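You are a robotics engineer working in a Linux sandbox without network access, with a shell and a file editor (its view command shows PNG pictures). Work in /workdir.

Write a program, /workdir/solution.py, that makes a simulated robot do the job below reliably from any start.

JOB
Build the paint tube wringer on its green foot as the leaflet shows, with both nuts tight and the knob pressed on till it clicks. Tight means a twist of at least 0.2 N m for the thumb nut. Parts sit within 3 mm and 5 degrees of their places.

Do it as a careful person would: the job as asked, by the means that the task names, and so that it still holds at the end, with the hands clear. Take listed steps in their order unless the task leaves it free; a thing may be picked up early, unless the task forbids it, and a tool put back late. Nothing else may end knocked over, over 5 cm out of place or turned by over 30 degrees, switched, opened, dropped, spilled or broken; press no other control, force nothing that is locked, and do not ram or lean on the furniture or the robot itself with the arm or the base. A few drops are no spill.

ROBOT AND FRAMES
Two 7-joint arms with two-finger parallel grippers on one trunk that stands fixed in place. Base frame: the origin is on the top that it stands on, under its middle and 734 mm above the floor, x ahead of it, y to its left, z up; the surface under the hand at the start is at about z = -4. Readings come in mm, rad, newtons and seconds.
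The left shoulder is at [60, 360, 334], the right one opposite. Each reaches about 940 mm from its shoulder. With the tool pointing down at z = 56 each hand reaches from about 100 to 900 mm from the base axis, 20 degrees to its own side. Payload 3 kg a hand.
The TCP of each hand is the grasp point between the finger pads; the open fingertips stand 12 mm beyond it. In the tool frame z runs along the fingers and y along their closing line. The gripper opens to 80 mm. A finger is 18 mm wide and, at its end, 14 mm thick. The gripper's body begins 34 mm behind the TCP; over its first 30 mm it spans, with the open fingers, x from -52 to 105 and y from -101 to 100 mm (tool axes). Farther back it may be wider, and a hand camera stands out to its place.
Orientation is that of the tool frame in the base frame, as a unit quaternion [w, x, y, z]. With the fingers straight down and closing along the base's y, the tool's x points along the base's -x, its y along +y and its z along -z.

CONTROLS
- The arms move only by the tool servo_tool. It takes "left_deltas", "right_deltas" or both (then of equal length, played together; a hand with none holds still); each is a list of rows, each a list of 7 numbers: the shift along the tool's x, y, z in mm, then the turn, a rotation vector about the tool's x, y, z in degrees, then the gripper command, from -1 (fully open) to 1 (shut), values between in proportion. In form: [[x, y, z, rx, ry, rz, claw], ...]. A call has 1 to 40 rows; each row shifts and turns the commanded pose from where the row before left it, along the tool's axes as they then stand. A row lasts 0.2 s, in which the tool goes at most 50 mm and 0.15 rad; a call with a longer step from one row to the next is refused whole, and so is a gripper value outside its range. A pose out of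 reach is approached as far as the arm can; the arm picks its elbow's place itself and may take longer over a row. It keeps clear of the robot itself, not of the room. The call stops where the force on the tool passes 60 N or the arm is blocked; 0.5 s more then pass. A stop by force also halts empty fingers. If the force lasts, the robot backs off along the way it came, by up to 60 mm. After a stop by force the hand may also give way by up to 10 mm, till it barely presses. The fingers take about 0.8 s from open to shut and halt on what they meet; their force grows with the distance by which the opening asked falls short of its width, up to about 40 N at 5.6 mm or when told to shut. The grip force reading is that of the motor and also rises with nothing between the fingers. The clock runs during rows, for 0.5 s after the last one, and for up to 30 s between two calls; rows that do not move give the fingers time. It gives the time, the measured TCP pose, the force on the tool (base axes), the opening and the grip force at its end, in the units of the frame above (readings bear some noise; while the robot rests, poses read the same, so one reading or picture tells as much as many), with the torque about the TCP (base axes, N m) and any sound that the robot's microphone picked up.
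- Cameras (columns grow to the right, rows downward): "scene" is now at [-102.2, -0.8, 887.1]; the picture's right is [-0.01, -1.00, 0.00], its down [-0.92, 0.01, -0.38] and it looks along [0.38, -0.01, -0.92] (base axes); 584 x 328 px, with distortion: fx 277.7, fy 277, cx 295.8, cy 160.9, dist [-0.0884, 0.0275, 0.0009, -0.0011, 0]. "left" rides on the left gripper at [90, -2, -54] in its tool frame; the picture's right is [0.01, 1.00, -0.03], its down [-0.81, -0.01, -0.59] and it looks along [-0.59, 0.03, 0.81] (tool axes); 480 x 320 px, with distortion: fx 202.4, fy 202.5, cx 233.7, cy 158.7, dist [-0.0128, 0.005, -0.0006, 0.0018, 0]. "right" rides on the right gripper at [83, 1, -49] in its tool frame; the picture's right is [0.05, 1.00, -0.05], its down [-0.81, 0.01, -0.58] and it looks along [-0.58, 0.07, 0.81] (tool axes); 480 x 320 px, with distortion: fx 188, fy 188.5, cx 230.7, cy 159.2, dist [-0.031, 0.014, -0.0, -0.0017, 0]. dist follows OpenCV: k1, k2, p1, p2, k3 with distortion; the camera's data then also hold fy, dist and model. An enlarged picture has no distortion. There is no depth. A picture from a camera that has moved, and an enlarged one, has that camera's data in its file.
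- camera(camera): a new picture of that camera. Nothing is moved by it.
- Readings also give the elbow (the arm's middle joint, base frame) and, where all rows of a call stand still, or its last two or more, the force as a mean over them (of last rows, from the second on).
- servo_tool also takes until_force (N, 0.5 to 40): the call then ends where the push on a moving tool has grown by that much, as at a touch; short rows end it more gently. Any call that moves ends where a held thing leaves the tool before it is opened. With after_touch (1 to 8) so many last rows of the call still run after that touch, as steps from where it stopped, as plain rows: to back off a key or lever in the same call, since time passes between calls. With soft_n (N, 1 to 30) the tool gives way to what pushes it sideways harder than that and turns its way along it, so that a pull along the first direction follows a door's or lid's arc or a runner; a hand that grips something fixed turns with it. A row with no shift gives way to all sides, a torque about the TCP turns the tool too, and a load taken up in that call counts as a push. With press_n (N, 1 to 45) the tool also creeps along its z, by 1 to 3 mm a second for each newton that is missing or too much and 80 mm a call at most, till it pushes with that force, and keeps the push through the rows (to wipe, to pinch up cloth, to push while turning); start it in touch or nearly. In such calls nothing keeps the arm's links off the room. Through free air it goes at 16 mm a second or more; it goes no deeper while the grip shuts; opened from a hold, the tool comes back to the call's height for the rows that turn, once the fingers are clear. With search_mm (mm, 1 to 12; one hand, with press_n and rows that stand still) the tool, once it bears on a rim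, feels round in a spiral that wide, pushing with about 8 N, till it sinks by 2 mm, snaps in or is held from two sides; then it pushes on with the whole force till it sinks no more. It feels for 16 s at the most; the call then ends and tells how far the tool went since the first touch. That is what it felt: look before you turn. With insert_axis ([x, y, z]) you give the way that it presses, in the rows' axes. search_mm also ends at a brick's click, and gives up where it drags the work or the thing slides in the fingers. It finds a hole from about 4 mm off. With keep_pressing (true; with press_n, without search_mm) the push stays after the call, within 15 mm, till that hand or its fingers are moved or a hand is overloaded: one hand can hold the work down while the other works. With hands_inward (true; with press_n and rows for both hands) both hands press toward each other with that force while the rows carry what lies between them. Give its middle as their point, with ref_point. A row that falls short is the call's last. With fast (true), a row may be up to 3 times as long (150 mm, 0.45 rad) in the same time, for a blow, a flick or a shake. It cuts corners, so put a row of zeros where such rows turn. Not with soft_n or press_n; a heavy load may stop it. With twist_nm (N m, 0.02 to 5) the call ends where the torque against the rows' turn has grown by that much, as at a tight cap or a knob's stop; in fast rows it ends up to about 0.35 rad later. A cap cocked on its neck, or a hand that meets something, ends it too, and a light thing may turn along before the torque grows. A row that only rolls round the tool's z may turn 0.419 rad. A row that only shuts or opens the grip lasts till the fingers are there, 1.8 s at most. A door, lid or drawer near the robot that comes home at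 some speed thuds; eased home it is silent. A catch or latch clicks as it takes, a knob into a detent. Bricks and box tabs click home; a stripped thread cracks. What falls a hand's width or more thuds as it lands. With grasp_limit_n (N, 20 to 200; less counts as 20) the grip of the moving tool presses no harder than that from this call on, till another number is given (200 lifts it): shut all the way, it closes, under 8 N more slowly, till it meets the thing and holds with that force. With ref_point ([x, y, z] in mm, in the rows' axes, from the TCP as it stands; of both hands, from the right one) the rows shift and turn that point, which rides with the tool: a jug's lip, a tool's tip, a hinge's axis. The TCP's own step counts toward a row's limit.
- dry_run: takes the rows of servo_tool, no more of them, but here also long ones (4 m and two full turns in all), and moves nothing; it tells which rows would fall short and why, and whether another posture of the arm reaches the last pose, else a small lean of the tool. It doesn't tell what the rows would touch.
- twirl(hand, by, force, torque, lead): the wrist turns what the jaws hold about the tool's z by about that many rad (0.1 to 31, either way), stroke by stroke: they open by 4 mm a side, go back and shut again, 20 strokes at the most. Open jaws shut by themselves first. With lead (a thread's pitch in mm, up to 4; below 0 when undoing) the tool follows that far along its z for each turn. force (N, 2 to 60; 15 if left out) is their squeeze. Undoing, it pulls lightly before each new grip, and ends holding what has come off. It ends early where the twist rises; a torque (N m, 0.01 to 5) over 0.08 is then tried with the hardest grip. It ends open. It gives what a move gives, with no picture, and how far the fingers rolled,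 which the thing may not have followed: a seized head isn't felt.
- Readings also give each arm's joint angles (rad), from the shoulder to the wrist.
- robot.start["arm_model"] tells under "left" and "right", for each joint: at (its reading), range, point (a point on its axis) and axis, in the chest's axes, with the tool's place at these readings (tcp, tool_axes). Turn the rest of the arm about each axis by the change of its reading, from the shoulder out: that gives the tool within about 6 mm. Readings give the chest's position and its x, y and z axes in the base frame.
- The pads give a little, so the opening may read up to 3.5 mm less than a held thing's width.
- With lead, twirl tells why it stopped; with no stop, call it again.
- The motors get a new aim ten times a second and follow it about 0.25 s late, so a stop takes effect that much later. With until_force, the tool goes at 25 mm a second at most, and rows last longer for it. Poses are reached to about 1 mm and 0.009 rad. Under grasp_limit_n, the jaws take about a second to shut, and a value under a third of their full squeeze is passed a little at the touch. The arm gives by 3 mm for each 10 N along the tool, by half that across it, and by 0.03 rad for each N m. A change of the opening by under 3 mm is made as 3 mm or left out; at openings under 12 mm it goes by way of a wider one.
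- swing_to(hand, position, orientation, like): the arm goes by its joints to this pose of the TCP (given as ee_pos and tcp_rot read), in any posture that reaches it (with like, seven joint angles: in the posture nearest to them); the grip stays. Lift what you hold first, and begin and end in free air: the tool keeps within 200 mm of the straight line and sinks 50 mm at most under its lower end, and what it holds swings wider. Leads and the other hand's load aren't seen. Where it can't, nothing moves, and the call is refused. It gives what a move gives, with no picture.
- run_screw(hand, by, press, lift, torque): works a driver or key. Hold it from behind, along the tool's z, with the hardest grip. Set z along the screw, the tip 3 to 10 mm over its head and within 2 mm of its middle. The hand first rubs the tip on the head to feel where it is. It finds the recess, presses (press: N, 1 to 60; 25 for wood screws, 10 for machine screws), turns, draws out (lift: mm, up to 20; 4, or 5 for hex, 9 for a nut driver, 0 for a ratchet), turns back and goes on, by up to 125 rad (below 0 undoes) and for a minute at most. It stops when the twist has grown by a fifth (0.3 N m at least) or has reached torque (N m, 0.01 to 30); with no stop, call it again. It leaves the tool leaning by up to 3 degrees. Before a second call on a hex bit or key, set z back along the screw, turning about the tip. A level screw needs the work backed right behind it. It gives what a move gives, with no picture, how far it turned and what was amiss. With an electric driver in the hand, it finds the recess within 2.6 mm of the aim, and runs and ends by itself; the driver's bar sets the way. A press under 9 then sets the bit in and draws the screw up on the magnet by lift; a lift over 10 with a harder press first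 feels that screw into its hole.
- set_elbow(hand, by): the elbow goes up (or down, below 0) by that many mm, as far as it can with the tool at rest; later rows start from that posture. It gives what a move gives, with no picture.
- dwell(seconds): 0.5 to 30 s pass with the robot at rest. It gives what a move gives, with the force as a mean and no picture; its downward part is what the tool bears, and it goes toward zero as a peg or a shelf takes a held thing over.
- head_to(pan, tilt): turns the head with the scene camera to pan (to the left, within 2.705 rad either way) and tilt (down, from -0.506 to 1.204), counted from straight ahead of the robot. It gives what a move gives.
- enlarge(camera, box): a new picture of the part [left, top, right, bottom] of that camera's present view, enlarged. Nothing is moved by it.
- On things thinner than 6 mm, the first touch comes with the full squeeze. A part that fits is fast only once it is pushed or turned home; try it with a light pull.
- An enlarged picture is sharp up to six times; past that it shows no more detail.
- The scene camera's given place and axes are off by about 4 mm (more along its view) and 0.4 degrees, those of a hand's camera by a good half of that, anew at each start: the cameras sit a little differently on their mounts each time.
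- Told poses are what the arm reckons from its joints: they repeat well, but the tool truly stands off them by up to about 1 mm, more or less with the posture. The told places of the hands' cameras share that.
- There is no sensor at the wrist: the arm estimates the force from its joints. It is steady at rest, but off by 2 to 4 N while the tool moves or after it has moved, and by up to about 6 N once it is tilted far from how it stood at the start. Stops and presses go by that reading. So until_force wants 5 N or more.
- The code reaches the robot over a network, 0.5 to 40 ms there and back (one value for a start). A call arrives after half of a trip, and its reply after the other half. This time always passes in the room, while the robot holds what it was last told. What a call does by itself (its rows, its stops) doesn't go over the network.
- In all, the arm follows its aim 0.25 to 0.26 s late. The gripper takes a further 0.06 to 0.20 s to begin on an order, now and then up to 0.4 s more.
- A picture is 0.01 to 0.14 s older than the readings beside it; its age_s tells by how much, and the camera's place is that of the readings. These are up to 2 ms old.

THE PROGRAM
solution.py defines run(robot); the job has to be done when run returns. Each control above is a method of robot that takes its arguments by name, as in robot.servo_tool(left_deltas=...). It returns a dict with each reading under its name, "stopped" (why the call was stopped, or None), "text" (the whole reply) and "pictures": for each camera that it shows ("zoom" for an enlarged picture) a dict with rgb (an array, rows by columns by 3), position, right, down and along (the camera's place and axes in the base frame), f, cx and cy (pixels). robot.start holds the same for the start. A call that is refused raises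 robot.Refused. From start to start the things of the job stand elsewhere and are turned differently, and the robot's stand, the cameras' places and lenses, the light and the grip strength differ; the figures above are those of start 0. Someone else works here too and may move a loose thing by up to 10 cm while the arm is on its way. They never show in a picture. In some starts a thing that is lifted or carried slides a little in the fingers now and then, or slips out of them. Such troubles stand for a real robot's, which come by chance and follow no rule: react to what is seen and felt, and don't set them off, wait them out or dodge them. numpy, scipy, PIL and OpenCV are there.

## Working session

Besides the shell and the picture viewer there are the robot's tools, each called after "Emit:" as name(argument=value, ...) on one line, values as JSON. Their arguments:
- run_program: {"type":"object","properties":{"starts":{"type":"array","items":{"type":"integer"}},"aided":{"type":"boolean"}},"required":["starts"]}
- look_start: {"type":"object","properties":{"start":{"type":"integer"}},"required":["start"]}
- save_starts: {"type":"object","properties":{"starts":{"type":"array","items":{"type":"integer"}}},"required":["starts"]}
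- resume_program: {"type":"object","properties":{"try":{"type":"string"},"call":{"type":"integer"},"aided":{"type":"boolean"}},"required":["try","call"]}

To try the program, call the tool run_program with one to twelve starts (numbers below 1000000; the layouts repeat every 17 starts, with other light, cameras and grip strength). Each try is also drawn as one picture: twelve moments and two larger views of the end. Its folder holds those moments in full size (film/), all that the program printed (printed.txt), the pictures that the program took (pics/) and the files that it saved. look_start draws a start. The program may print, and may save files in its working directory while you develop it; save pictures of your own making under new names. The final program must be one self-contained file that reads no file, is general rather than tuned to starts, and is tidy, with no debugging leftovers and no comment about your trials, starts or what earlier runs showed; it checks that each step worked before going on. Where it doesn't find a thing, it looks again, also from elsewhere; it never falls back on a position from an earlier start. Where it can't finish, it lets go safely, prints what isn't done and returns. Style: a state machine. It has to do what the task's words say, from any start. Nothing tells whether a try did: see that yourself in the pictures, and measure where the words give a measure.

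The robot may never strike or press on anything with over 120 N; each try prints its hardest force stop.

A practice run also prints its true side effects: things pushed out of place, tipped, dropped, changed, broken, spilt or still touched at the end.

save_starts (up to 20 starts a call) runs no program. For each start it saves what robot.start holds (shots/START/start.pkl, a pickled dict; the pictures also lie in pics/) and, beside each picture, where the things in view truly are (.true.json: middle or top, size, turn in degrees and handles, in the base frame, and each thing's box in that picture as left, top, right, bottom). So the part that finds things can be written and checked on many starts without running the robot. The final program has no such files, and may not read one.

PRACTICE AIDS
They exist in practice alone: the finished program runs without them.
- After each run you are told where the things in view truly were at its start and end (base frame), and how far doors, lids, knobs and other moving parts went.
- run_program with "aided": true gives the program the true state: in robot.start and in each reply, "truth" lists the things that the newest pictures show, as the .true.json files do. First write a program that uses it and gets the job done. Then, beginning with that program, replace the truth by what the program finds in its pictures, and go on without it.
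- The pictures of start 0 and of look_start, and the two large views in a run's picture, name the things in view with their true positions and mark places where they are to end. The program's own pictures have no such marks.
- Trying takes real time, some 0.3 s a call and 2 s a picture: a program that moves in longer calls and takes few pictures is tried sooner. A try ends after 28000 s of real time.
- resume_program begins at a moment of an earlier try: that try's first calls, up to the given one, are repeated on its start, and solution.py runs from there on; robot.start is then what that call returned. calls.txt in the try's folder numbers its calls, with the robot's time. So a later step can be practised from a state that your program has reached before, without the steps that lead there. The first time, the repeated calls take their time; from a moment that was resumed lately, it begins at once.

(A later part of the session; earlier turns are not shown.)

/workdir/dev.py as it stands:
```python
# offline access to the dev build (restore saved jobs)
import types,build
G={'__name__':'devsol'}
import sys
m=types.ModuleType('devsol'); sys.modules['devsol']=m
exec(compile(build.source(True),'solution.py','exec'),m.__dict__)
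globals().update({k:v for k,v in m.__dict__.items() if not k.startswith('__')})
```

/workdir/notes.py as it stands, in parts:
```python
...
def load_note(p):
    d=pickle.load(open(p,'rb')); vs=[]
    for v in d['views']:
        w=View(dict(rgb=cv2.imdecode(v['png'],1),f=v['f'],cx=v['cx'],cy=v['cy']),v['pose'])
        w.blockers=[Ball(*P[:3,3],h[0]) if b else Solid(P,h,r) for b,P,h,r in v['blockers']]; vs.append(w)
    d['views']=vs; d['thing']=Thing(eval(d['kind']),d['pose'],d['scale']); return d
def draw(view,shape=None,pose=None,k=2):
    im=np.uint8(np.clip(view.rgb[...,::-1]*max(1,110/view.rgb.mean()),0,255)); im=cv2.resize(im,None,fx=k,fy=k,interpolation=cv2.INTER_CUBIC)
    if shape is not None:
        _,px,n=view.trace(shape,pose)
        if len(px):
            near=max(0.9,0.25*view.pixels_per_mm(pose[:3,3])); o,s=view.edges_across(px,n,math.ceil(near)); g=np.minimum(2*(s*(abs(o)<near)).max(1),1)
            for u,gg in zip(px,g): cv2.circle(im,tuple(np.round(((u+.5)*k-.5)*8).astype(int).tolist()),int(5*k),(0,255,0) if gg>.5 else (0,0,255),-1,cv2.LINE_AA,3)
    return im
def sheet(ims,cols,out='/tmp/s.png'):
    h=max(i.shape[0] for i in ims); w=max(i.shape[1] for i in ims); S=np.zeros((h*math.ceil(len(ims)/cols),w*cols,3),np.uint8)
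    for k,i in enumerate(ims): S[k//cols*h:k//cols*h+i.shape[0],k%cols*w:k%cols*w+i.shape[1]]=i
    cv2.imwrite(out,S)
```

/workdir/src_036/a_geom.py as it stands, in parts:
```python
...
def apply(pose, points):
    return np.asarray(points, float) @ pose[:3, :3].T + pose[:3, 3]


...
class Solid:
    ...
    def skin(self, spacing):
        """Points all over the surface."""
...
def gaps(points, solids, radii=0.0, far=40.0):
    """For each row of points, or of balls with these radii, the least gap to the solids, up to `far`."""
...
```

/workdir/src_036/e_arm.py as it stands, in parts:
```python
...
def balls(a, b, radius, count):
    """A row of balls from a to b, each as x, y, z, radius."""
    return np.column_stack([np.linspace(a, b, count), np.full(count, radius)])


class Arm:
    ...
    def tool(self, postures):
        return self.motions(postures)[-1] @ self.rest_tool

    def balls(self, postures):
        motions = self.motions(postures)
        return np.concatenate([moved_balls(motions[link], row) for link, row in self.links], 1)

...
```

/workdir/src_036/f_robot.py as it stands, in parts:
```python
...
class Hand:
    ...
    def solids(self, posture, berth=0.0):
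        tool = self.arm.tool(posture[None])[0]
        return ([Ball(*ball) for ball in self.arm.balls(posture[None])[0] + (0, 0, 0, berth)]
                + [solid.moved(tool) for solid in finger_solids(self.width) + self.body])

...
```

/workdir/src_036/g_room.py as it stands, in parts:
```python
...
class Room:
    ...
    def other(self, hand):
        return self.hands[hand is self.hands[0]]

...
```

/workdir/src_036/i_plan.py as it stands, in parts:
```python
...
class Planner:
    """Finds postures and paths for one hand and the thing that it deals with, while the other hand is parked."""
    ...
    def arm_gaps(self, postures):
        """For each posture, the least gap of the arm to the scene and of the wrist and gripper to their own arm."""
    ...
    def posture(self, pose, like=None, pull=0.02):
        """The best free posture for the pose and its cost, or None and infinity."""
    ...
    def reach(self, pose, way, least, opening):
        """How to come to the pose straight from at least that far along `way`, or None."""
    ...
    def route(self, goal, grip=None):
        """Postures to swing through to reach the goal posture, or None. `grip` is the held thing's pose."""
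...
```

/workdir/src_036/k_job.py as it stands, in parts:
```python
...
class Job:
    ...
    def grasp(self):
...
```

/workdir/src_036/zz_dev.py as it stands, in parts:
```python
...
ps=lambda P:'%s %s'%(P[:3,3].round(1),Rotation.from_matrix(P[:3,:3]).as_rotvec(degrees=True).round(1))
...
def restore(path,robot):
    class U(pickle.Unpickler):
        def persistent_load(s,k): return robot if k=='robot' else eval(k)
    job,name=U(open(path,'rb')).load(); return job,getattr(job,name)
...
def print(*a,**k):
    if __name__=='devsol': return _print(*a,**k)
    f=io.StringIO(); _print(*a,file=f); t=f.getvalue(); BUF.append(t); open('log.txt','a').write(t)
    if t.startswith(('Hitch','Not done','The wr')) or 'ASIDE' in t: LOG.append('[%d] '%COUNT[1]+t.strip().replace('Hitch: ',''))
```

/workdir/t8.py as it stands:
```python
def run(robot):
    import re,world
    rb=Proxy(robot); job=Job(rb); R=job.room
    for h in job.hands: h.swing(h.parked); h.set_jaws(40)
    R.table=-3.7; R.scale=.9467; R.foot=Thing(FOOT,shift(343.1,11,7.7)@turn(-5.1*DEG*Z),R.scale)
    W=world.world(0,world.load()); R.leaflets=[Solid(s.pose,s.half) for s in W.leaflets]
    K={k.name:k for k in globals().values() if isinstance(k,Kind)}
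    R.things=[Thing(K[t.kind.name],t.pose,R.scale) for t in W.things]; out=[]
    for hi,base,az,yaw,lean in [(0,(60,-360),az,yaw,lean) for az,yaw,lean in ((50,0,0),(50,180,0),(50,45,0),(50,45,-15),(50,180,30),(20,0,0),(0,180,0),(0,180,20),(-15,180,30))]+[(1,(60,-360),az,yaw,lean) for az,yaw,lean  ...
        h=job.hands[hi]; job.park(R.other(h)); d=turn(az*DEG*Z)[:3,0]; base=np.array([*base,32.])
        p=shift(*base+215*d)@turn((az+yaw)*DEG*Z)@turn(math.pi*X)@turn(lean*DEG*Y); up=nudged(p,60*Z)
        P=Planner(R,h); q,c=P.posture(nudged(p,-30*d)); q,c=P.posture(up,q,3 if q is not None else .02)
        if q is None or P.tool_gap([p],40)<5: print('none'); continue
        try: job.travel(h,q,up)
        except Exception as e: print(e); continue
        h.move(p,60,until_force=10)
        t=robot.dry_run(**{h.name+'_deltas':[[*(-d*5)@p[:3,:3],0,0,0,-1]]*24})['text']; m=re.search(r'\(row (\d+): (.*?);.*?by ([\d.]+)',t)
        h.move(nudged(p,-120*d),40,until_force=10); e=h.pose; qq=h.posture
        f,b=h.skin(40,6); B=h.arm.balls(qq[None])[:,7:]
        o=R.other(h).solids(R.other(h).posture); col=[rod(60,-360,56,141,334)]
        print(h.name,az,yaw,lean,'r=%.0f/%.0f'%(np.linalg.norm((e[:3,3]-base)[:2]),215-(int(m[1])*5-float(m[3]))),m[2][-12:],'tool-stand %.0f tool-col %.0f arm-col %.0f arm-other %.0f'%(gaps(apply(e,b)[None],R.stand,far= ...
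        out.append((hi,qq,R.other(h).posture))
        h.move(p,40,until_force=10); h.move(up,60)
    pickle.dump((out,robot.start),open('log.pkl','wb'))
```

```bash
cd /workdir; cat > lg.sh <<'E'
#!/bin/bash
# lg.sh run from to
awk -v a=$2 -v b=$3 '/^\[[0-9]+ /{n=substr($1,2)+0; p=(n>=a&&n<=b)} p' runs/$1/log.txt | cut -c1-${4:-190}
E
chmod +x lg.sh; ./lg.sh 036_start36 110 124; echo; ./lg.sh 036_start36 160 198; echo;  ./lg.sh 036_start36 290 312; echo; ./lg.sh 036_start48 183 215; echo; ./lg.sh 036_start37 60 80 300; echo; ./lg.sh 036_start47 435 453 300
```

```text
[110 236s] accept
[110 236s] choose
[110 280s] approach ASIDE brass saddle [ 180. -292.    4.] left cost 5.5 lean 15
[116 294s] inspect
   039 part brass saddle d [-0.8 -1.9  1.8] [-0.7  0.7  0.1] sup 0.96/169 0.95
[118 295s] grasp
   040 near brass saddle d [0.3 0.1 0.2] [-0.1 -0.2  0.2] sup 0.90/167 
Hitch: the hand was stopped on its way.
[121 297s] recover
[123 299s] choose
[123 328s] approach left brass saddle [ 179. -294.    6.] right cost 8.6 lean 55

[160 381s] accept
[160 381s] choose
[160 401s] approach drive roller [ 319. -157.    9.] right cost 7.3 lean 0
[163 408s] inspect
   051 part drive roller d [ 3.9 -2.2  0.8] [-0.3 -0.1 -0.1] sup 0.99/180 0.971
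   052 part top roller d [ 4.3 -2.   0.9] [ 0.   0.  -0.1] sup 0.99/149 0.957
[166 410s] grasp
   053 near drive roller d [-0.   0.1  0.4] [ 0.3  0.1 -0. ] sup 0.83/166 
Hitch: the jaws missed the drive roller.
[171 414s] recover
[173 415s] choose
[173 449s] approach drive roller [ 323. -159.   10.] right cost 8.0 lean 15
[179 462s] inspect
   054 part drive roller d [-1.1  1.5 -0. ] [0.3 0.1 0.1] sup 1.02/158 0.98
   055 part top roller d [-0.9  2.2 -0.4] [-0.1 -0.1 -0.1] sup 0.67/135 0.668
[182 464s] grasp
   056 near drive roller d [ 0.4 -0.4  0.4] [-0.5 -0.2  0.1] sup 0.69/137 
Hitch: the jaws missed the drive roller.
[187 468s] recover
[189 470s] choose
[189 500s] approach drive roller [ 322. -158.   10.] right cost 12.7 lean 0
[195 513s] inspect
   057 part drive roller d [ 0.3 -1.5 -0.1] [ 0.2  0.1 -0.4] sup 0.96/182 0.94
   058 part top roller d [ 0.6 -2.8  0.8] [ 0.1  0.1 -0. ] sup 0.98/149 0.952
[198 516s] grasp
   059 near drive roller d [ 0.   0.1 -0. ] [-0. -0.  0.] sup 0.82/166 

[294 686s] inspect
   083 part top roller d [ 0.3 -0.  -0.6] [-0.1 -0.1  0.3] sup 0.97/142 0.963
[296 687s] grasp
   084 near top roller d [-0.1  0.   0.2] [0.1 0.  0. ] sup 0.81/136 
Hitch: the jaws missed the top roller.
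[301 691s] recover
[303 692s] choose
[303 693s] approach top roller [ 366. -114.   10.] right cost 3.7 lean 0
[306 696s] inspect
   085 part top roller d [-0.8  1.4  0.1] [-0. -0.  0.] sup 0.92/140 0.913
[308 697s] grasp
   086 near top roller d [-0.  -0.1  0.1] [-0.1 -0.   0. ] sup 0.62/136 

[185 270s] accept
[185 270s] choose
[185 294s] approach left spacer block [198. 428.   9.] left cost 8.1 lean 49
[188 299s] inspect
   061 part spacer block d [0.3 1.2 1.3] [-0.2 -0.1  0.2] sup 0.91/157 0.836
[190 300s] grasp
   062 near spacer block d [-0.1 -0.1 -0.3] [ 0.  -0.3 -0. ] sup 0.78/120 
[196 307s] carry
   063 held spacer block d [ 0.4 -0.2  0.9] [ 1.9 -1.1 -0.2] sup 0.83/77 -0.068
Hitch: the spacer block has to be taken anew.
[197 309s] recover
[198 312s] carry
   064 held spacer block d [0.1 0.1 0.2] [ 0.4 -0.5  0. ] sup 0.84/77 -0.068
[202 325s] set_down
   065 held spacer block d [ 0.1 -0.5 -0.3] [-0.8  0.1 -0. ] sup 0.83/77 -0.068
   STOP servo_tool stopped in row 7 (left hand): the force on the tool changed by as much as was asked; the commanded pose now lies on the row's line, as far along as the tool got
   066 part spacer block d [-0.6 -0.4 -0.8] [-0.8  1.6 -0.2] sup 0.86/170 0.759
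[208 339s] choose
[208 341s] approach left spacer block [208. -34.  11.] right cost 3.2 lean 2
[213 347s] inspect
   067 part top block d [-0.5 -0.4 -0. ] [-0.4  0.4  0.5] sup 0.97/157 0.933
   068 part thumb nut d [1.  0.4 0.7] [-0.2  0.   0.7] sup 0.95/64 0.918
   069 part spacer block d [ 1.1  0.9 -1.5] [ 1.3 -1.8  0.3] sup 0.89/174 0.885
   070 scan_black knob [289.5  47.5  26.6] [-126.1   -3.8 -125. ] sup 0.43/131 [0.23 0.37 0.  ]

[71 97s] choose
[71 135s] approach right brass saddle [ 275. -211.    9.] right cost 6.9 lean 44
   STOP swing_to stopped (right hand): the arm was blocked; the commanded pose is now the measured one
Hitch: the arm did not go the planned way.
[73 144s] recover
[74 144s] choose
[74 152s] approach right brass saddle [ 275. -211.    9.] left cost 8.6 lean 15
[80 159s] inspect
   031 part brass saddle d [ 0.  -0.3  1.1] [-0.7 -0.2 -0.5] sup 0.96/167 0.955

[440 1007s] check
   131 foot foot d [-0.2 -0.2  0.4] [0.  0.1 0.1] sup 0.92/141 0.49/36 
   132 check thumb nut d [0.2 0.3 0.5] [-0.4 -0.1  0.2] sup 0.61/55 
[444 1009s] accept
[444 1009s] choose
[444 1016s] approach knob [ 317. -236.   20.] right cost 5.8 lean 30
   REFUSED swing_to it found no way there; nothing moved
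   from [ 1.12  0.07 -0.41  2.52  1.01  0.45 -0.05] to [ 1.54 -0.25 -1.28  2.98  2.18  0.19  0.1 ] [ 300. -271.   79.]
   REFUSED swing_to it found no way there; nothing moved
   from [ 1.27 -0.08 -0.78  2.75  1.6   0.33  0.02] to [ 1.54 -0.25 -1.28  2.98  2.18  0.19  0.1 ] [ 300. -271.   79.]
   REFUSED swing_to it found no way there; nothing moved
   from [ 1.45 -0.18 -1.07  2.86  1.89  0.25  0.06] to [ 1.54 -0.25 -1.28  2.98  2.18  0.19  0.1 ] [ 300. -271.   79.]
   REFUSED swing_to it found no way there; nothing moved
   from [ 1.41 -0.18 -1.08  2.92  2.02  0.25  0.12] to [ 1.54 -0.25 -1.28  2.98  2.18  0.19  0.1 ] [ 300. -271.   79.]
Hitch: the arm did not go the planned way.
[452 1022s] recover
[453 1022s] choose
[453 1039s] approach ASIDE knob [ 317. -236.   20.] left cost 1.9 lean 0
```

```bash
cd /workdir; cat > /tmp/a.py <<'E'
from notes import *
ims=[]
for r,n in (('036_start36',51),('036_start36',53),('036_start36',56),('036_start36',84)):
    d=load_note('runs/%s/n%03d.pkl'%(r,n))
    for v in d['views']: ims.append(draw(v,d['thing'].shape,d['pose'],1.4))
sheet(ims,2)
def rep(r,n):
    job,state=restore('runs/%s/job%04d.pkl'%(r,n),None); room=job.room; h=job.hand; p=Planner(room,h,job.thing)
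    print(r,n,h.name,h.posture,ps(h.pose),'aim',ps(h.aim),'w',h.width,h.force,h.barred)
    pts=apply(h.pose,np.vstack(h.skin(round(h.width),6))); B=h.arm.balls(h.posture[None])[0]
    o=room.other(h).solids(room.other(h).parked,26)
    print(' tool-stand',gaps(pts,room.stand,far=200),'tool-other',gaps(pts,o,far=200),'arm-other',[round(float(gaps(b[None,:3],o,far=300)-b[3])) for b in B[7:]],'arm-stand',[round(float(gaps(b[None,:3],room.stand,far=300)-b[3])) for b in B[7:]],p.arm_gaps(h.posture[None]))
    print(' grasp',ps(job.plan.grasp.after),job.plan.grasp.opening,job.plan.grasp.width,'reach',ps(job.plan.reach.pose))
    return job
rep('036_start36',121); rep('036_start36',171); rep('036_start36',187); rep('036_start36',301); j=rep('036_start37',73); print(j.hand.arm.limits); rep('036_start47',452)
E
python3 - < /tmp/a.py; sed -n 165,173p runs/036_start36/calls.txt;sed -n 198,206p runs/036_start36/calls.txt; grep -h "held.*roller" runs/036_start*/log.txt | awk '{print $NF}' | sort -n | uniq | tr '\n' ' '
```

```text
036_start36 121 left [ 0.95  0.8   0.41  1.85 -0.08  0.41 -1.07] [ 184.9 -288.1   34.6] [160.1  64.7 -22.8] aim [ 184.9 -288.1   34.6] [160.1  64.7 -22.8] w 53.8 [1.  0.1 1.4] []
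 tool-stand 10.442554219717039 tool-other 66.76397309178151 arm-other [137, 170, 209, 102, 85, 82, 55, 56, 58, 59, 92, 61, 36, 39, 46, 59, 77] arm-stand [112, 165, 191, 197, 189, 179, 146, 118, 84, 49, 95, 73, 59, 76, 66, 56, 47] [36.43]
 grasp [-0.2 -0.  13.5] [ 119.3 -119.3  -15.7] 53.4998334082563 43.4998334082563 reach [ 182.3 -289.6   16.7] [160.8  64.7 -21.4]
036_start36 171 right [ 0.69  0.33  0.02  2.86  0.1  -0.04  1.74] [ 319.4 -150.1   12.8] [ -96.2 -152.    -0.2] aim [ 319.1 -150.6   13.2] [ -96.3 -152.    -0.1] w 35.9 [-1.4 -1.1 -0.1] []
 tool-stand 104.30493299034508 tool-other 200.0 arm-other [240, 240, 240, 240, 240, 240, 248, 248, 248, 248, 245, 245, 245, 253, 253, 253, 253] arm-stand [214, 196, 145, 199, 157, 124, 127, 123, 124, 117, 103, 147, 191, 199, 199, 199, 199] [40.]
 grasp [-9.   0.   3.3] [ 0. 90.  0.] 35.910770334483104 25.9107703344831 reach [ 315.1 -148.5   11.9] [ -96.1 -152.1   -0.1]
036_start36 187 right [-0.26  0.48  0.5   2.8  -0.93 -0.03 -0.89] [ 322.1 -158.8   13.9] [-144.8   91.8   18.7] aim [ 322.5 -158.3   13.4] [-144.7   91.3   18.8] w 35.5 [ 0.8 -2.1  0.6] []
 tool-stand 100.76027376464866 tool-other 200.0 arm-other [240, 240, 240, 240, 240, 240, 248, 248, 248, 248, 245, 245, 245, 253, 253, 253, 253] arm-stand [204, 203, 210, 200, 162, 134, 94, 81, 73, 67, 111, 145, 181, 189, 189, 189, 190] [40.]
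 grasp [ 0.1 -0.   3.3] [ 109.6   -0.  -142.8] 35.910770334483104 25.9107703344831 reach [ 323.2 -159.4   13.1] [-144.4   91.4   19.1]
036_start36 301 right [ 0.71  0.38 -0.01  2.69  0.09  0.08  1.73] [ 365.9 -114.    12.7] [ -95.9 -152.2    0. ] aim [ 365.8 -113.9   13.3] [ 96.1 152.2  -0. ] w 35.9 [ 0.4 -2.1  0.2] []
 tool-stand 159.27821241807212 tool-other 200.0 arm-other [240, 240, 240, 240, 240, 240, 248, 248, 248, 248, 245, 245, 245, 253, 253, 253, 253] arm-stand [211, 200, 150, 214, 180, 158, 166, 168, 171, 135, 163, 206, 239, 253, 246, 236, 230] [40.]
 grasp [0.  0.  3.3] [ 127.3   -0.  -127.3] 35.910770334483104 25.9107703344831 reach [ 365.6 -113.9   13.7] [ -96.5 -151.9   -0. ]
036_start37 73 right [-0.36  0.64 -0.07  1.38 -0.01  2.09  0.04] [ 528.7 -574.   254.2] [ -29.3 -121.    -9.3] aim [ 528.7 -574.   254.2] [ -29.3 -121.    -9.3] w 80.0 [ 0.7  0.4 -1.3] [array([-0.06,  0.46, -0.03,  1.67, -0.25,  1.9 , -0.09])]
 tool-stand 200.0 tool-other 200.0 arm-other [240, 240, 240, 240, 240, 240, 248, 248, 248, 248, 245, 245, 245, 253, 253, 253, 253] arm-stand [199, 194, 198, 240, 240, 240, 248, 248, 248, 248, 245, 245, 245, 253, 253, 253, 253] [20.91]
 grasp [-5.9  0.  13.8] [-101.5  101.5  -41. ] 58.853253747485496 48.853253747485496 reach [ 270.8 -208.5   23.1] [150.6 -43.8  60.8]
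[[-2.86  2.86]
 [-1.73  1.73]
 [-2.86  2.86]
 [ 0.1   3.04]
 [-2.86  2.86]
 [-0.58  3.12]
 [-3.65  2.08]]
036_start47 452 right [ 1.41 -0.18 -1.08  2.92  2.02  0.25  0.12] [ 340.6 -254.2   95.3] [-126.9 -100.3  -42.4] aim [ 340.2 -254.4   95.2] [-126.7 -100.3  -42.6] w 37.7 [1.7 0.5 0.7] [array([ 1.54, -0.25, -1.28,  2.98,  2.18,  0.19,  0.1 ])]
 tool-stand 74.97361384791023 tool-other 200.0 arm-other [240, 240, 240, 240, 240, 240, 248, 248, 248, 248, 245, 245, 245, 253, 253, 253, 253] arm-stand [227, 231, 204, 212, 165, 126, 155, 150, 158, 177, 110, 94, 85, 86, 95, 104, 115] [-0.79]
 grasp [4.7 0.  5.5] [ 0. 60.  0.] 53.753504028285505 43.753504028285505 reach [ 314.2 -241.8   22.7] [-136.6  -84.   -36.5]
165 258.1 s enlarge
166 258.3 s enlarge
167 259.5 s servo_tool
168 259.6 s enlarge
169 261.2 s servo_tool
170 262.6 s servo_tool
171 263.7 s servo_tool
172 265.2 s servo_tool
173 266.2 s dwell
198 327.2 s enlarge
199 328.7 s servo_tool
200 328.7 s enlarge
201 330.4 s servo_tool
202 331.8 s servo_tool
203 332.5 s servo_tool
204 334.0 s servo_tool
205 334.0 s enlarge
206 340.0 s swing_to
-1.487 -1.452 -1.311 -1.252 -1.086 -1.043 -0.999 -0.986 -0.952 -0.899 -0.8 -0.67 -0.628 -0.622 -0.564 -0.464 -0.314 
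```

View /tmp/s.png

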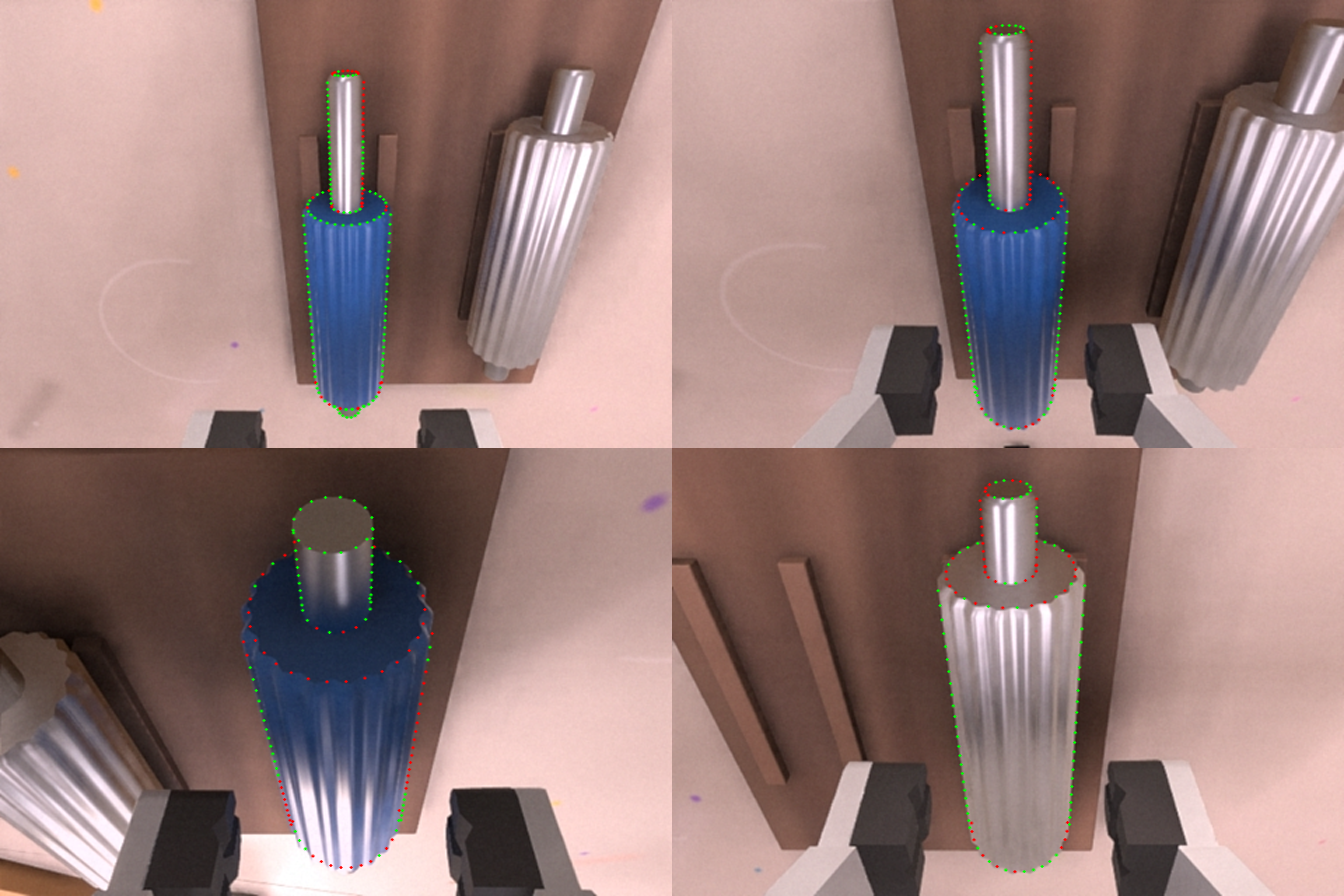

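```bash
cd /workdir; cat > /tmp/a.py <<'E'
from notes import *
j0,_=restore('runs/036_start37/job0071.pkl',None)
job,state=restore('runs/036_start37/job0073.pkl',None); room=job.room; h=job.hand; p=Planner(room,h,job.thing)
q0=j0.room.hands[1].posture; print(q0,ps(j0.room.hands[1].pose), j0.hand.name)
print([ (ps(s.pose),s.half) for s in room.leaflet])
for name,a,b in (('plan',q0,h.barred[0]),('rest',h.posture,h.barred[0])):
  for q in np.linspace(a,b,9):
    T=h.arm.tool(q[None])[0]; pts=apply(T,np.vstack(h.skin(80,6))); B=h.arm.balls(q[None])[0]
    print(name,q,T[:3,3].round(),round(gaps(pts,room.leaflet,far=200)),min(round(float(gaps(b[None,:3],room.leaflet,far=300)-b[3])) for b in B[7:]))
h.barred=[]; h.posture=q0
print(Planner(room,h).route(job.plan.reach.posture))
E
python3 - < /tmp/a.py; sed -n 68,76p runs/036_start37/calls.txt; ./lg.sh 036_start37 50 71; ls runs/036_start37/film runs/036_start37/pics | head -30
```

```text
[-0.41  0.82 -0.07  1.3   0.05  2.01  0.06] [ 541.  -592.9  173.6] [ -33.4 -119.7  -13.4] right
[('[ 636.6 -253.1  103.8] [  2.1 -60.5   4.4]', array([139.63, 196.79,  28.11]))]
plan [-0.41  0.82 -0.07  1.3   0.05  2.01  0.06] [ 541. -593.  174.] 74 124
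plan [-0.36  0.77 -0.07  1.35  0.01  1.99  0.04] [ 543. -575.  184.] 57 109
plan [-0.32  0.73 -0.06  1.39 -0.02  1.98  0.02] [ 545. -558.  195.] 41 99
plan [-0.28  0.68 -0.06  1.44 -0.06  1.97  0.  ] [ 545. -540.  205.] 25 83
plan [-0.23  0.64 -0.05  1.49 -0.1   1.95 -0.01] [ 544. -523.  215.] 24 64
plan [-0.19  0.59 -0.04  1.53 -0.14  1.94 -0.03] [ 543. -506.  224.] 35 50
plan [-0.15  0.55 -0.04  1.58 -0.18  1.92 -0.05] [ 541. -489.  234.] 44 44
plan [-0.1   0.51 -0.03  1.63 -0.22  1.91 -0.07] [ 539. -473.  243.] 47 47
plan [-0.06  0.46 -0.03  1.67 -0.25  1.9  -0.09] [ 535. -457.  253.] 56 57
rest [-0.36  0.64 -0.07  1.38 -0.01  2.09  0.04] [ 529. -574.  254.] 86 152
rest [-0.32  0.62 -0.06  1.42 -0.04  2.06  0.02] [ 531. -559.  254.] 70 132
rest [-0.29  0.6  -0.06  1.46 -0.07  2.04  0.01] [ 533. -544.  253.] 58 113
rest [-0.25  0.58 -0.05  1.49 -0.1   2.02 -0.01] [ 534. -530.  253.] 53 96
rest [-0.21  0.55 -0.05  1.53 -0.13  1.99 -0.03] [ 535. -515.  253.] 54 80
rest [-0.17  0.53 -0.04  1.56 -0.16  1.97 -0.04] [ 536. -500.  253.] 57 68
rest [-0.13  0.51 -0.04  1.6  -0.19  1.94 -0.06] [ 536. -486.  253.] 59 60
rest [-0.1   0.48 -0.03  1.64 -0.22  1.92 -0.07] [ 536. -471.  253.] 55 56
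rest [-0.06  0.46 -0.03  1.67 -0.25  1.9  -0.09] [ 535. -457.  253.] 56 57
[array([-0.4 ,  0.73, -0.09,  1.24,  0.05,  2.15,  0.06]), array([-0.06,  0.46, -0.03,  1.67, -0.25,  1.9 , -0.09]), array([ 0.26,  0.25,  0.27,  2.32, -0.78,  1.35, -0.14]), array([ 0.57,  0.03,  0.56,  2.98, -1.31,  0.81, -0.18])]
68 66.3 s enlarge
69 66.8 s enlarge
70 67.6 s enlarge
71 68.2 s enlarge
72 85.4 s swing_to
73 87.2 s swing_to
74 88.3 s dwell
75 94.7 s swing_to
76 96.6 s swing_to
[53 75s] search
   020 scan_brass thumb nut [ 339.4 -460.     8.5] [-0.3 -0.  22.5] sup 0.90/70 [0.1  0.88 1.  ]
   021 scan_black spacer block [ 234.3 -602.9    9.5] [  0.2   0.8 163.5] sup 0.86/191 [0.85 0.24 1.  ]
   022 scan_black spacer block [ 391.6 -384.    16.7] [  3.8 -90.6   1.8] sup 0.42/121 [0.32 0.26 0.  ]
   023 scan_green bridge plate [ 409.5 -439.7    6.3] [ 0.1  0.2 70.3] sup 0.48/115 [0.4 0. ]
   024 scan_red top block [ 520.8 -482.7    5.9] [ -1.    0.7 102.7] sup 0.93/128 [0.88 1.  ]
   025 scan_brass thumb nut [ 533.5 -704.9    1.8] [ 0.2 -0.1 -5.3] sup 0.96/71 [0.12 0.96 1.  ]
   026 scan_black knob [ 339.8 -592.9   18.7] [-83.2 -57.9 -84.5] sup 0.98/184 [0.28 0.92 1.  ]
   027 scan_black spacer block [ 455.8 -529.8    7.5] [ 2.4  2.3 97.5] sup 0.22/191 [0.21 0.15 0.  ]
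   028 scan_black knob [ 326.7 -396.9    7.7] [-180.     0.    -0.3] sup 0.39/110 [0.23 0.32 0.  ]
   029 scan_black knob [ 435.8 -320.6   21.6] [-65.1 -71.6 -65.4] sup 0.24/127 [0.22 0.23 0.  ]
   030 scan_green bridge plate [ 433.  -498.9   14.2] [-0.2 -0.5  7.7] sup 0.94/235 [0.94 1.  ]
[71 97s] choose
[71 135s] approach right brass saddle [ 275. -211.    9.] right cost 6.9 lean 44
   STOP swing_to stopped (right hand): the arm was blocked; the commanded pose is now the measured one
Hitch: the arm did not go the planned way.
runs/036_start37/film:
00_0s.png
01_24s.png
02_47s.png
03_100s.png
04_126s.png
05_157s.png
06_198s.png
07_246s.png
08_307s.png
09_425s.png
10_629s.png
11_835s.png

runs/036_start37/pics:
000_left.json
000_left.png
000_right.json
000_right.png
000_scene.json
000_scene.png
002_scene.json
002_scene.png
008_zoom.json
008_zoom.png
009_zoom.json
009_zoom.png
012_zoom.json
012_zoom.png
013_zoom.json
```

```bash
cd /workdir; cat src/a_geom.py; cat ed.py; cat plantest.py
```

```text
"""Builds the paint tube wringer on its green foot.

The parts are found by colour, measured by fitting edge models to enlarged pictures, and moved along
paths that are checked against a model of the scene. A state machine takes them in the leaflet's order.
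Lengths are in mm and angles in rad; a pose is a 4 x 4 matrix in the base frame unless said otherwise.
"""
import contextlib
import copy
import functools
import itertools
import math
import re
from dataclasses import dataclass

import cv2
import numpy as np
from scipy import ndimage
from scipy.sparse.csgraph import dijkstra
from scipy.spatial.transform import Rotation

HANDS = ("left", "right")
X, Y, Z = np.eye(3)
DEG = math.pi / 180


# ---------------------------------------------------------------------------------------- geometry

def shift(x=0.0, y=0.0, z=0.0):
    pose = np.eye(4)
    pose[:3, 3] = x, y, z
    return pose


def turn(vector):
    pose = np.eye(4)
    pose[:3, :3] = cv2.Rodrigues(np.asarray(vector, float))[0]
    return pose


def frame(axes, origin=(0, 0, 0)):
    """The pose with these axes as its columns, made exactly orthogonal."""
    u, _, vt = np.linalg.svd(np.asarray(axes, float))
    pose = shift(*origin)
    pose[:3, :3] = u @ vt
    return pose


def inverse(pose):
    result = np.eye(4)
    result[:3, :3] = pose[:3, :3].T
    result[:3, 3] = -pose[:3, :3].T @ pose[:3, 3]
    return result


def apply(pose, points):
    return np.asarray(points, float) @ pose[:3, :3].T + pose[:3, 3]


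def unit(vectors):
    return vectors / (np.linalg.norm(vectors, axis=-1, keepdims=True) + 1e-12)


def turn_between(a, b):
    """The rotation vector, in base axes, that turns pose a as pose b is turned."""
    return Rotation.from_matrix(b[:3, :3] @ a[:3, :3].T).as_rotvec()


def nudged(pose, step=(0, 0, 0), rotation=(0, 0, 0)):
    """The pose shifted, and turned about its own origin, both in base axes."""
    result = turn(rotation) @ pose
    result[:3, 3] = pose[:3, 3] + step
    return result


def distance(a, b):
    return float(np.linalg.norm(a[:3, 3] - b[:3, 3]))


def angle_between(a, b):
    return float(np.linalg.norm(turn_between(a, b)))


class Solid:
    """A box or, if round, a cylinder about its z, given by its middle's pose and its half sizes."""

    def __init__(self, pose, half, is_round=False, berth=0.0):
        self.pose, self.half, self.is_round, self.berth = pose, np.asarray(half, float), is_round, berth

    def moved(self, pose):
        return Solid(pose @ self.pose, self.half, self.is_round)

    def local(self, points):
        return (points - self.pose[:3, 3]) @ self.pose[:3, :3]

    def gap(self, points):
        """Signed distance of the points from the surface, less the berth that it has to be given."""
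        p = np.abs(self.local(points))
        if self.is_round:
            q = np.stack([np.hypot(p[..., 0], p[..., 1]), p[..., 2]], -1) - self.half[1:]
        else:
            q = p - self.half
        return np.linalg.norm(np.maximum(q, 0), axis=-1) + np.minimum(q.max(-1), 0) - self.berth

    def corners(self):
        return apply(self.pose, self.half * list(itertools.product((-1, 1), repeat=3)))

    def skin(self, spacing):
        """Points all over the surface."""
        ticks = [np.linspace(-1, 1, math.ceil(2 * half / spacing) + 1) for half in self.half]
        grid = np.stack(np.meshgrid(*ticks), -1).reshape(-1, 3)
        grid = grid[np.abs(grid).max(1) == 1]
        if self.is_round:
            grid[:, :2] = unit(grid[:, :2]) * np.abs(grid[:, :2]).max(1, keepdims=True)
        return apply(self.pose, grid * self.half)

    def hides(self, eye, points, grow):
        """Which of the points the solid, grown by that much, hides from the eye."""
        half = np.maximum(self.half + grow, 1e-3)
        start = self.local(eye)
        ray = self.local(points) - start + 1e-9
        low, high = (-half - start) / ray, (half - start) / ray
        enter, leave = np.minimum(low, high), np.maximum(low, high)
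        if self.is_round:
            a, b = (ray[:, :2] ** 2).sum(1), ray[:, :2] @ start[:2]
            root = np.sqrt(np.maximum(b * b - a * (start[:2] @ start[:2] - half[0] ** 2), 0))
            enter[:, 0], leave[:, 0] = (-b - root) / a, (-b + root) / a
        return np.maximum(enter.max(1), 0) < np.minimum(leave.min(1), 1)


class Ball(Solid):
    def __init__(self, x, y, z, radius):
        super().__init__(shift(x, y, z), [radius] * 3)

    def gap(self, points):
        return np.linalg.norm(points - self.pose[:3, 3], axis=-1) - self.half[0]

    def hides(self, eye, points, grow):
        ray = points - eye
        share = np.clip(ray @ (self.pose[:3, 3] - eye) / (ray * ray).sum(1), 0, 1)
        return self.gap(eye + share[:, None] * ray) < grow


def box(low, high, berth=0.0):
    low, high = np.asarray(low, float), np.asarray(high, float)
    return Solid(shift(*(low + high) / 2), np.abs(high - low) / 2, False, berth)


def rod(x, y, radius, bottom, top, berth=0.0):
    return Solid(shift(x, y, (bottom + top) / 2), (radius, radius, abs(top - bottom) / 2), True, berth)


def gaps(points, solids, radii=0.0, far=40.0):
    """For each row of points, or of balls with these radii, the least gap to the solids, up to `far`."""
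    flat = points.reshape(-1, 3)
    reach = float(far + np.max(radii))
    found = np.full(len(flat), reach)
    low, high = flat.min(0), flat.max(0)
    for solid in solids:
        middle, extent = solid.pose[:3, 3], np.abs(solid.pose[:3, :3]) @ solid.half + reach + solid.berth
        if (middle + extent > low).all() and (middle - extent < high).all():
            near = np.flatnonzero(np.abs(flat[:, 2] - middle[2]) < extent[2])
            near = near[(np.abs(flat[near, :2] - middle[:2]) < extent[:2]).all(1)]
            found[near] = np.minimum(found[near], solid.gap(flat[near]))
    return np.minimum((found.reshape(points.shape[:-1]) - radii).min(-1), far)


def in_sight(eye, points, solids, grow=0.5):
    """Which of the points none of the solids hides from the eye."""
    return ~np.any([np.zeros(len(points), bool)] + [solid.hides(eye, points, grow) for solid in solids], axis=0)


class Shape:
    """A rigid thing in its own frame: its solids, and points along the edges that show in a picture."""

    def __init__(self, solids, spacing, clarity=1.0):
        self.solids, self.spacing = solids, spacing
        self.clarity = clarity              # under 1 where flutes or a shine blur the edges
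        self.edges = np.zeros((0, 9))       # point, tangent, the side from which alone it shows or zeros
        self.flanks = np.zeros((0, 5))      # point on an axis along z, radius, growth of the radius

    def steps(self, length, least=2):
        count = max(least, round(length / self.spacing))
        return (np.arange(count) + 0.5) / count

    def line(self, *corners):
        for a, b in zip(np.array(corners, float), np.array(corners[1:], float)):
            t = self.steps(np.linalg.norm(b - a))[:, None]
            self.edges = np.vstack([self.edges, np.hstack([a + t * (b - a), unit(b - a) + 0 * t, 0 * t * a])])

    def rectangle(self, x0, x1, y0, y1, z):
        self.line((x0, y0, z), (x1, y0, z), (x1, y1, z), (x0, y1, z), (x0, y0, z))

    def arc(self, middle, radius, u=X, v=Y, start=0.0, end=2 * math.pi, seen_from=(0, 0, 0)):
        angle = start + (end - start) * self.steps(radius * (end - start), round(2.5 * (end - start)))[:, None]
        points = middle + radius * (np.cos(angle) * u + np.sin(angle) * v)
        tangents = np.cos(angle) * v - np.sin(angle) * u
        self.edges = np.vstack([self.edges, np.hstack([points, tangents, 0 * points + seen_from])])

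    def lathe(self, x, y, *profile, weight=1.0):
        """The outline of a turned surface, from (z, radius) pairs."""
        for (z0, r0), (z1, r1) in zip(profile, profile[1:]):
            rows = [(x, y, z0 + t * (z1 - z0), r0 + t * (r1 - r0), (r1 - r0) / (z1 - z0))
                    for t in self.steps(weight * abs(z1 - z0))]
            self.flanks = np.vstack([self.flanks, rows])

    def scaled(self, factor):
        result = Shape([Solid(nudged(s.pose, (factor - 1) * s.pose[:3, 3]), factor * s.half, s.is_round)
                        for s in self.solids], self.spacing, self.clarity)
        result.edges = self.edges * ([factor] * 3 + [1] * 6)
        result.flanks = self.flanks * ([factor] * 4 + [1])
        return result

    def at(self, pose):
        return [solid.moved(pose) for solid in self.solids]

    def outline(self, eye):
        """Points and tangents of the edges that show from the eye, all in the shape's frame."""
        middle, radius, growth = self.flanks[:, :3], self.flanks[:, 3], self.flanks[:, 4]
        sight = eye - middle
        cosine = (radius + growth * sight[:, 2]) / (np.hypot(sight[:, 0], sight[:, 1]) + 1e-9)
        rows = [self.edges[((eye - self.edges[:, :3]) * self.edges[:, 6:]).sum(1) >= 0, :6]]
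        for side in (-1, 1):
            angle = np.arctan2(sight[:, 1], sight[:, 0]) + side * np.arccos(np.clip(cosine, -1, 1))
            out = np.stack([np.cos(angle), np.sin(angle), 0 * angle], -1)
            flank = np.hstack([middle + radius[:, None] * out, unit(Z + growth[:, None] * out)])
            rows.append(flank[np.abs(cosine) < 1])
        rows = np.vstack(rows)
        rows = rows[in_sight(eye, rows[:, :3], self.solids, -0.2)]
        return rows[:, :3], rows[:, 3:]

def edit(p,*pairs):
    p='/workdir/src/'+p; s=open(p).read()
    for a,b in pairs:
        if isinstance(a,tuple):
            i=s.index(a[0]); j=s.index(a[1],i); s=s[:i]+b+s[j:]
        else:
            assert s.count(a)==1,(s.count(a),a); s=s.replace(a,b)
    open(p,'w').write(s)
from world import *; import time
D=load()
import sys
for k in [int(a) for a in sys.argv[1:]] or D:
    R=world(k,D); out=[]; T=time.time(); tr=0; eye=np.array([-102,0,887.])
    def do(p,on):
        global tr
        t=p.thing; t0=time.time(); pl=Planner(R,p.hand,t); g=p.grasp.after; r1=Planner(R,p.hand).route(p.reach.posture); p.hand.posture=p.reach.posture; p.hand.width=p.grasp.width; m=on(pl,g,p.grasp.width); r2=pl.route(m.posture,g); p.hand.posture=PARKED; tr+=time.time()-t0
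        out.append('%s%.0f/%.0f:%.1f[%s%s]'%(p.hand.name[0],lean_of(p.reach.pose)/DEG,lean_of(m.pose)/DEG,p.cost,len(r1) if r1 else 'X',len(r2) if r2 else 'X')); t.pose=m.pose@g
    def aside(t):
        on=functools.partial(Planner.setting_down,spots=free_spots(R,t,eye)[:3]); p=best_plan(R,[t],on,1.5)
        out.append('ASIDE(%s %s'%(t.kind.name,t.place[:2].round()))
        if p: do(p,on)
        out.append('->%s)'%t.place[:2].round())
    for t in R.loose():
        if distance(t.pose,R.foot.pose)<200:
            later,seat=R.at_turn_of(t)
            if not best_plan(later,[t],functools.partial(Planner.mounting,seat=seat),1.5,math.inf): out.append('PRE'); aside(t)
    for seat in SEATS:
        ts=R.loose(seat.kind)
        if not ts: out.append('(none)'); R.things.append(Thing(seat.kind,R.goal(seat),R.scale,seat)); continue
        on=functools.partial(Planner.mounting,seat=seat)
        p=best_plan(R,ts,on,1.5)
        if not p: aside(ts[0]); p=best_plan(R,ts,on,1.5)
        t=p.thing if p else ts[0]
        if p: do(p,on)
        else: out.append('FAIL(%s %s)'%(seat.kind.name,t.place[:2]))
        t.pose=R.goal(seat); t.seat=seat
    print(k,'%.0fs %.0fs'%(time.time()-T,tr),*out,flush=True)
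```

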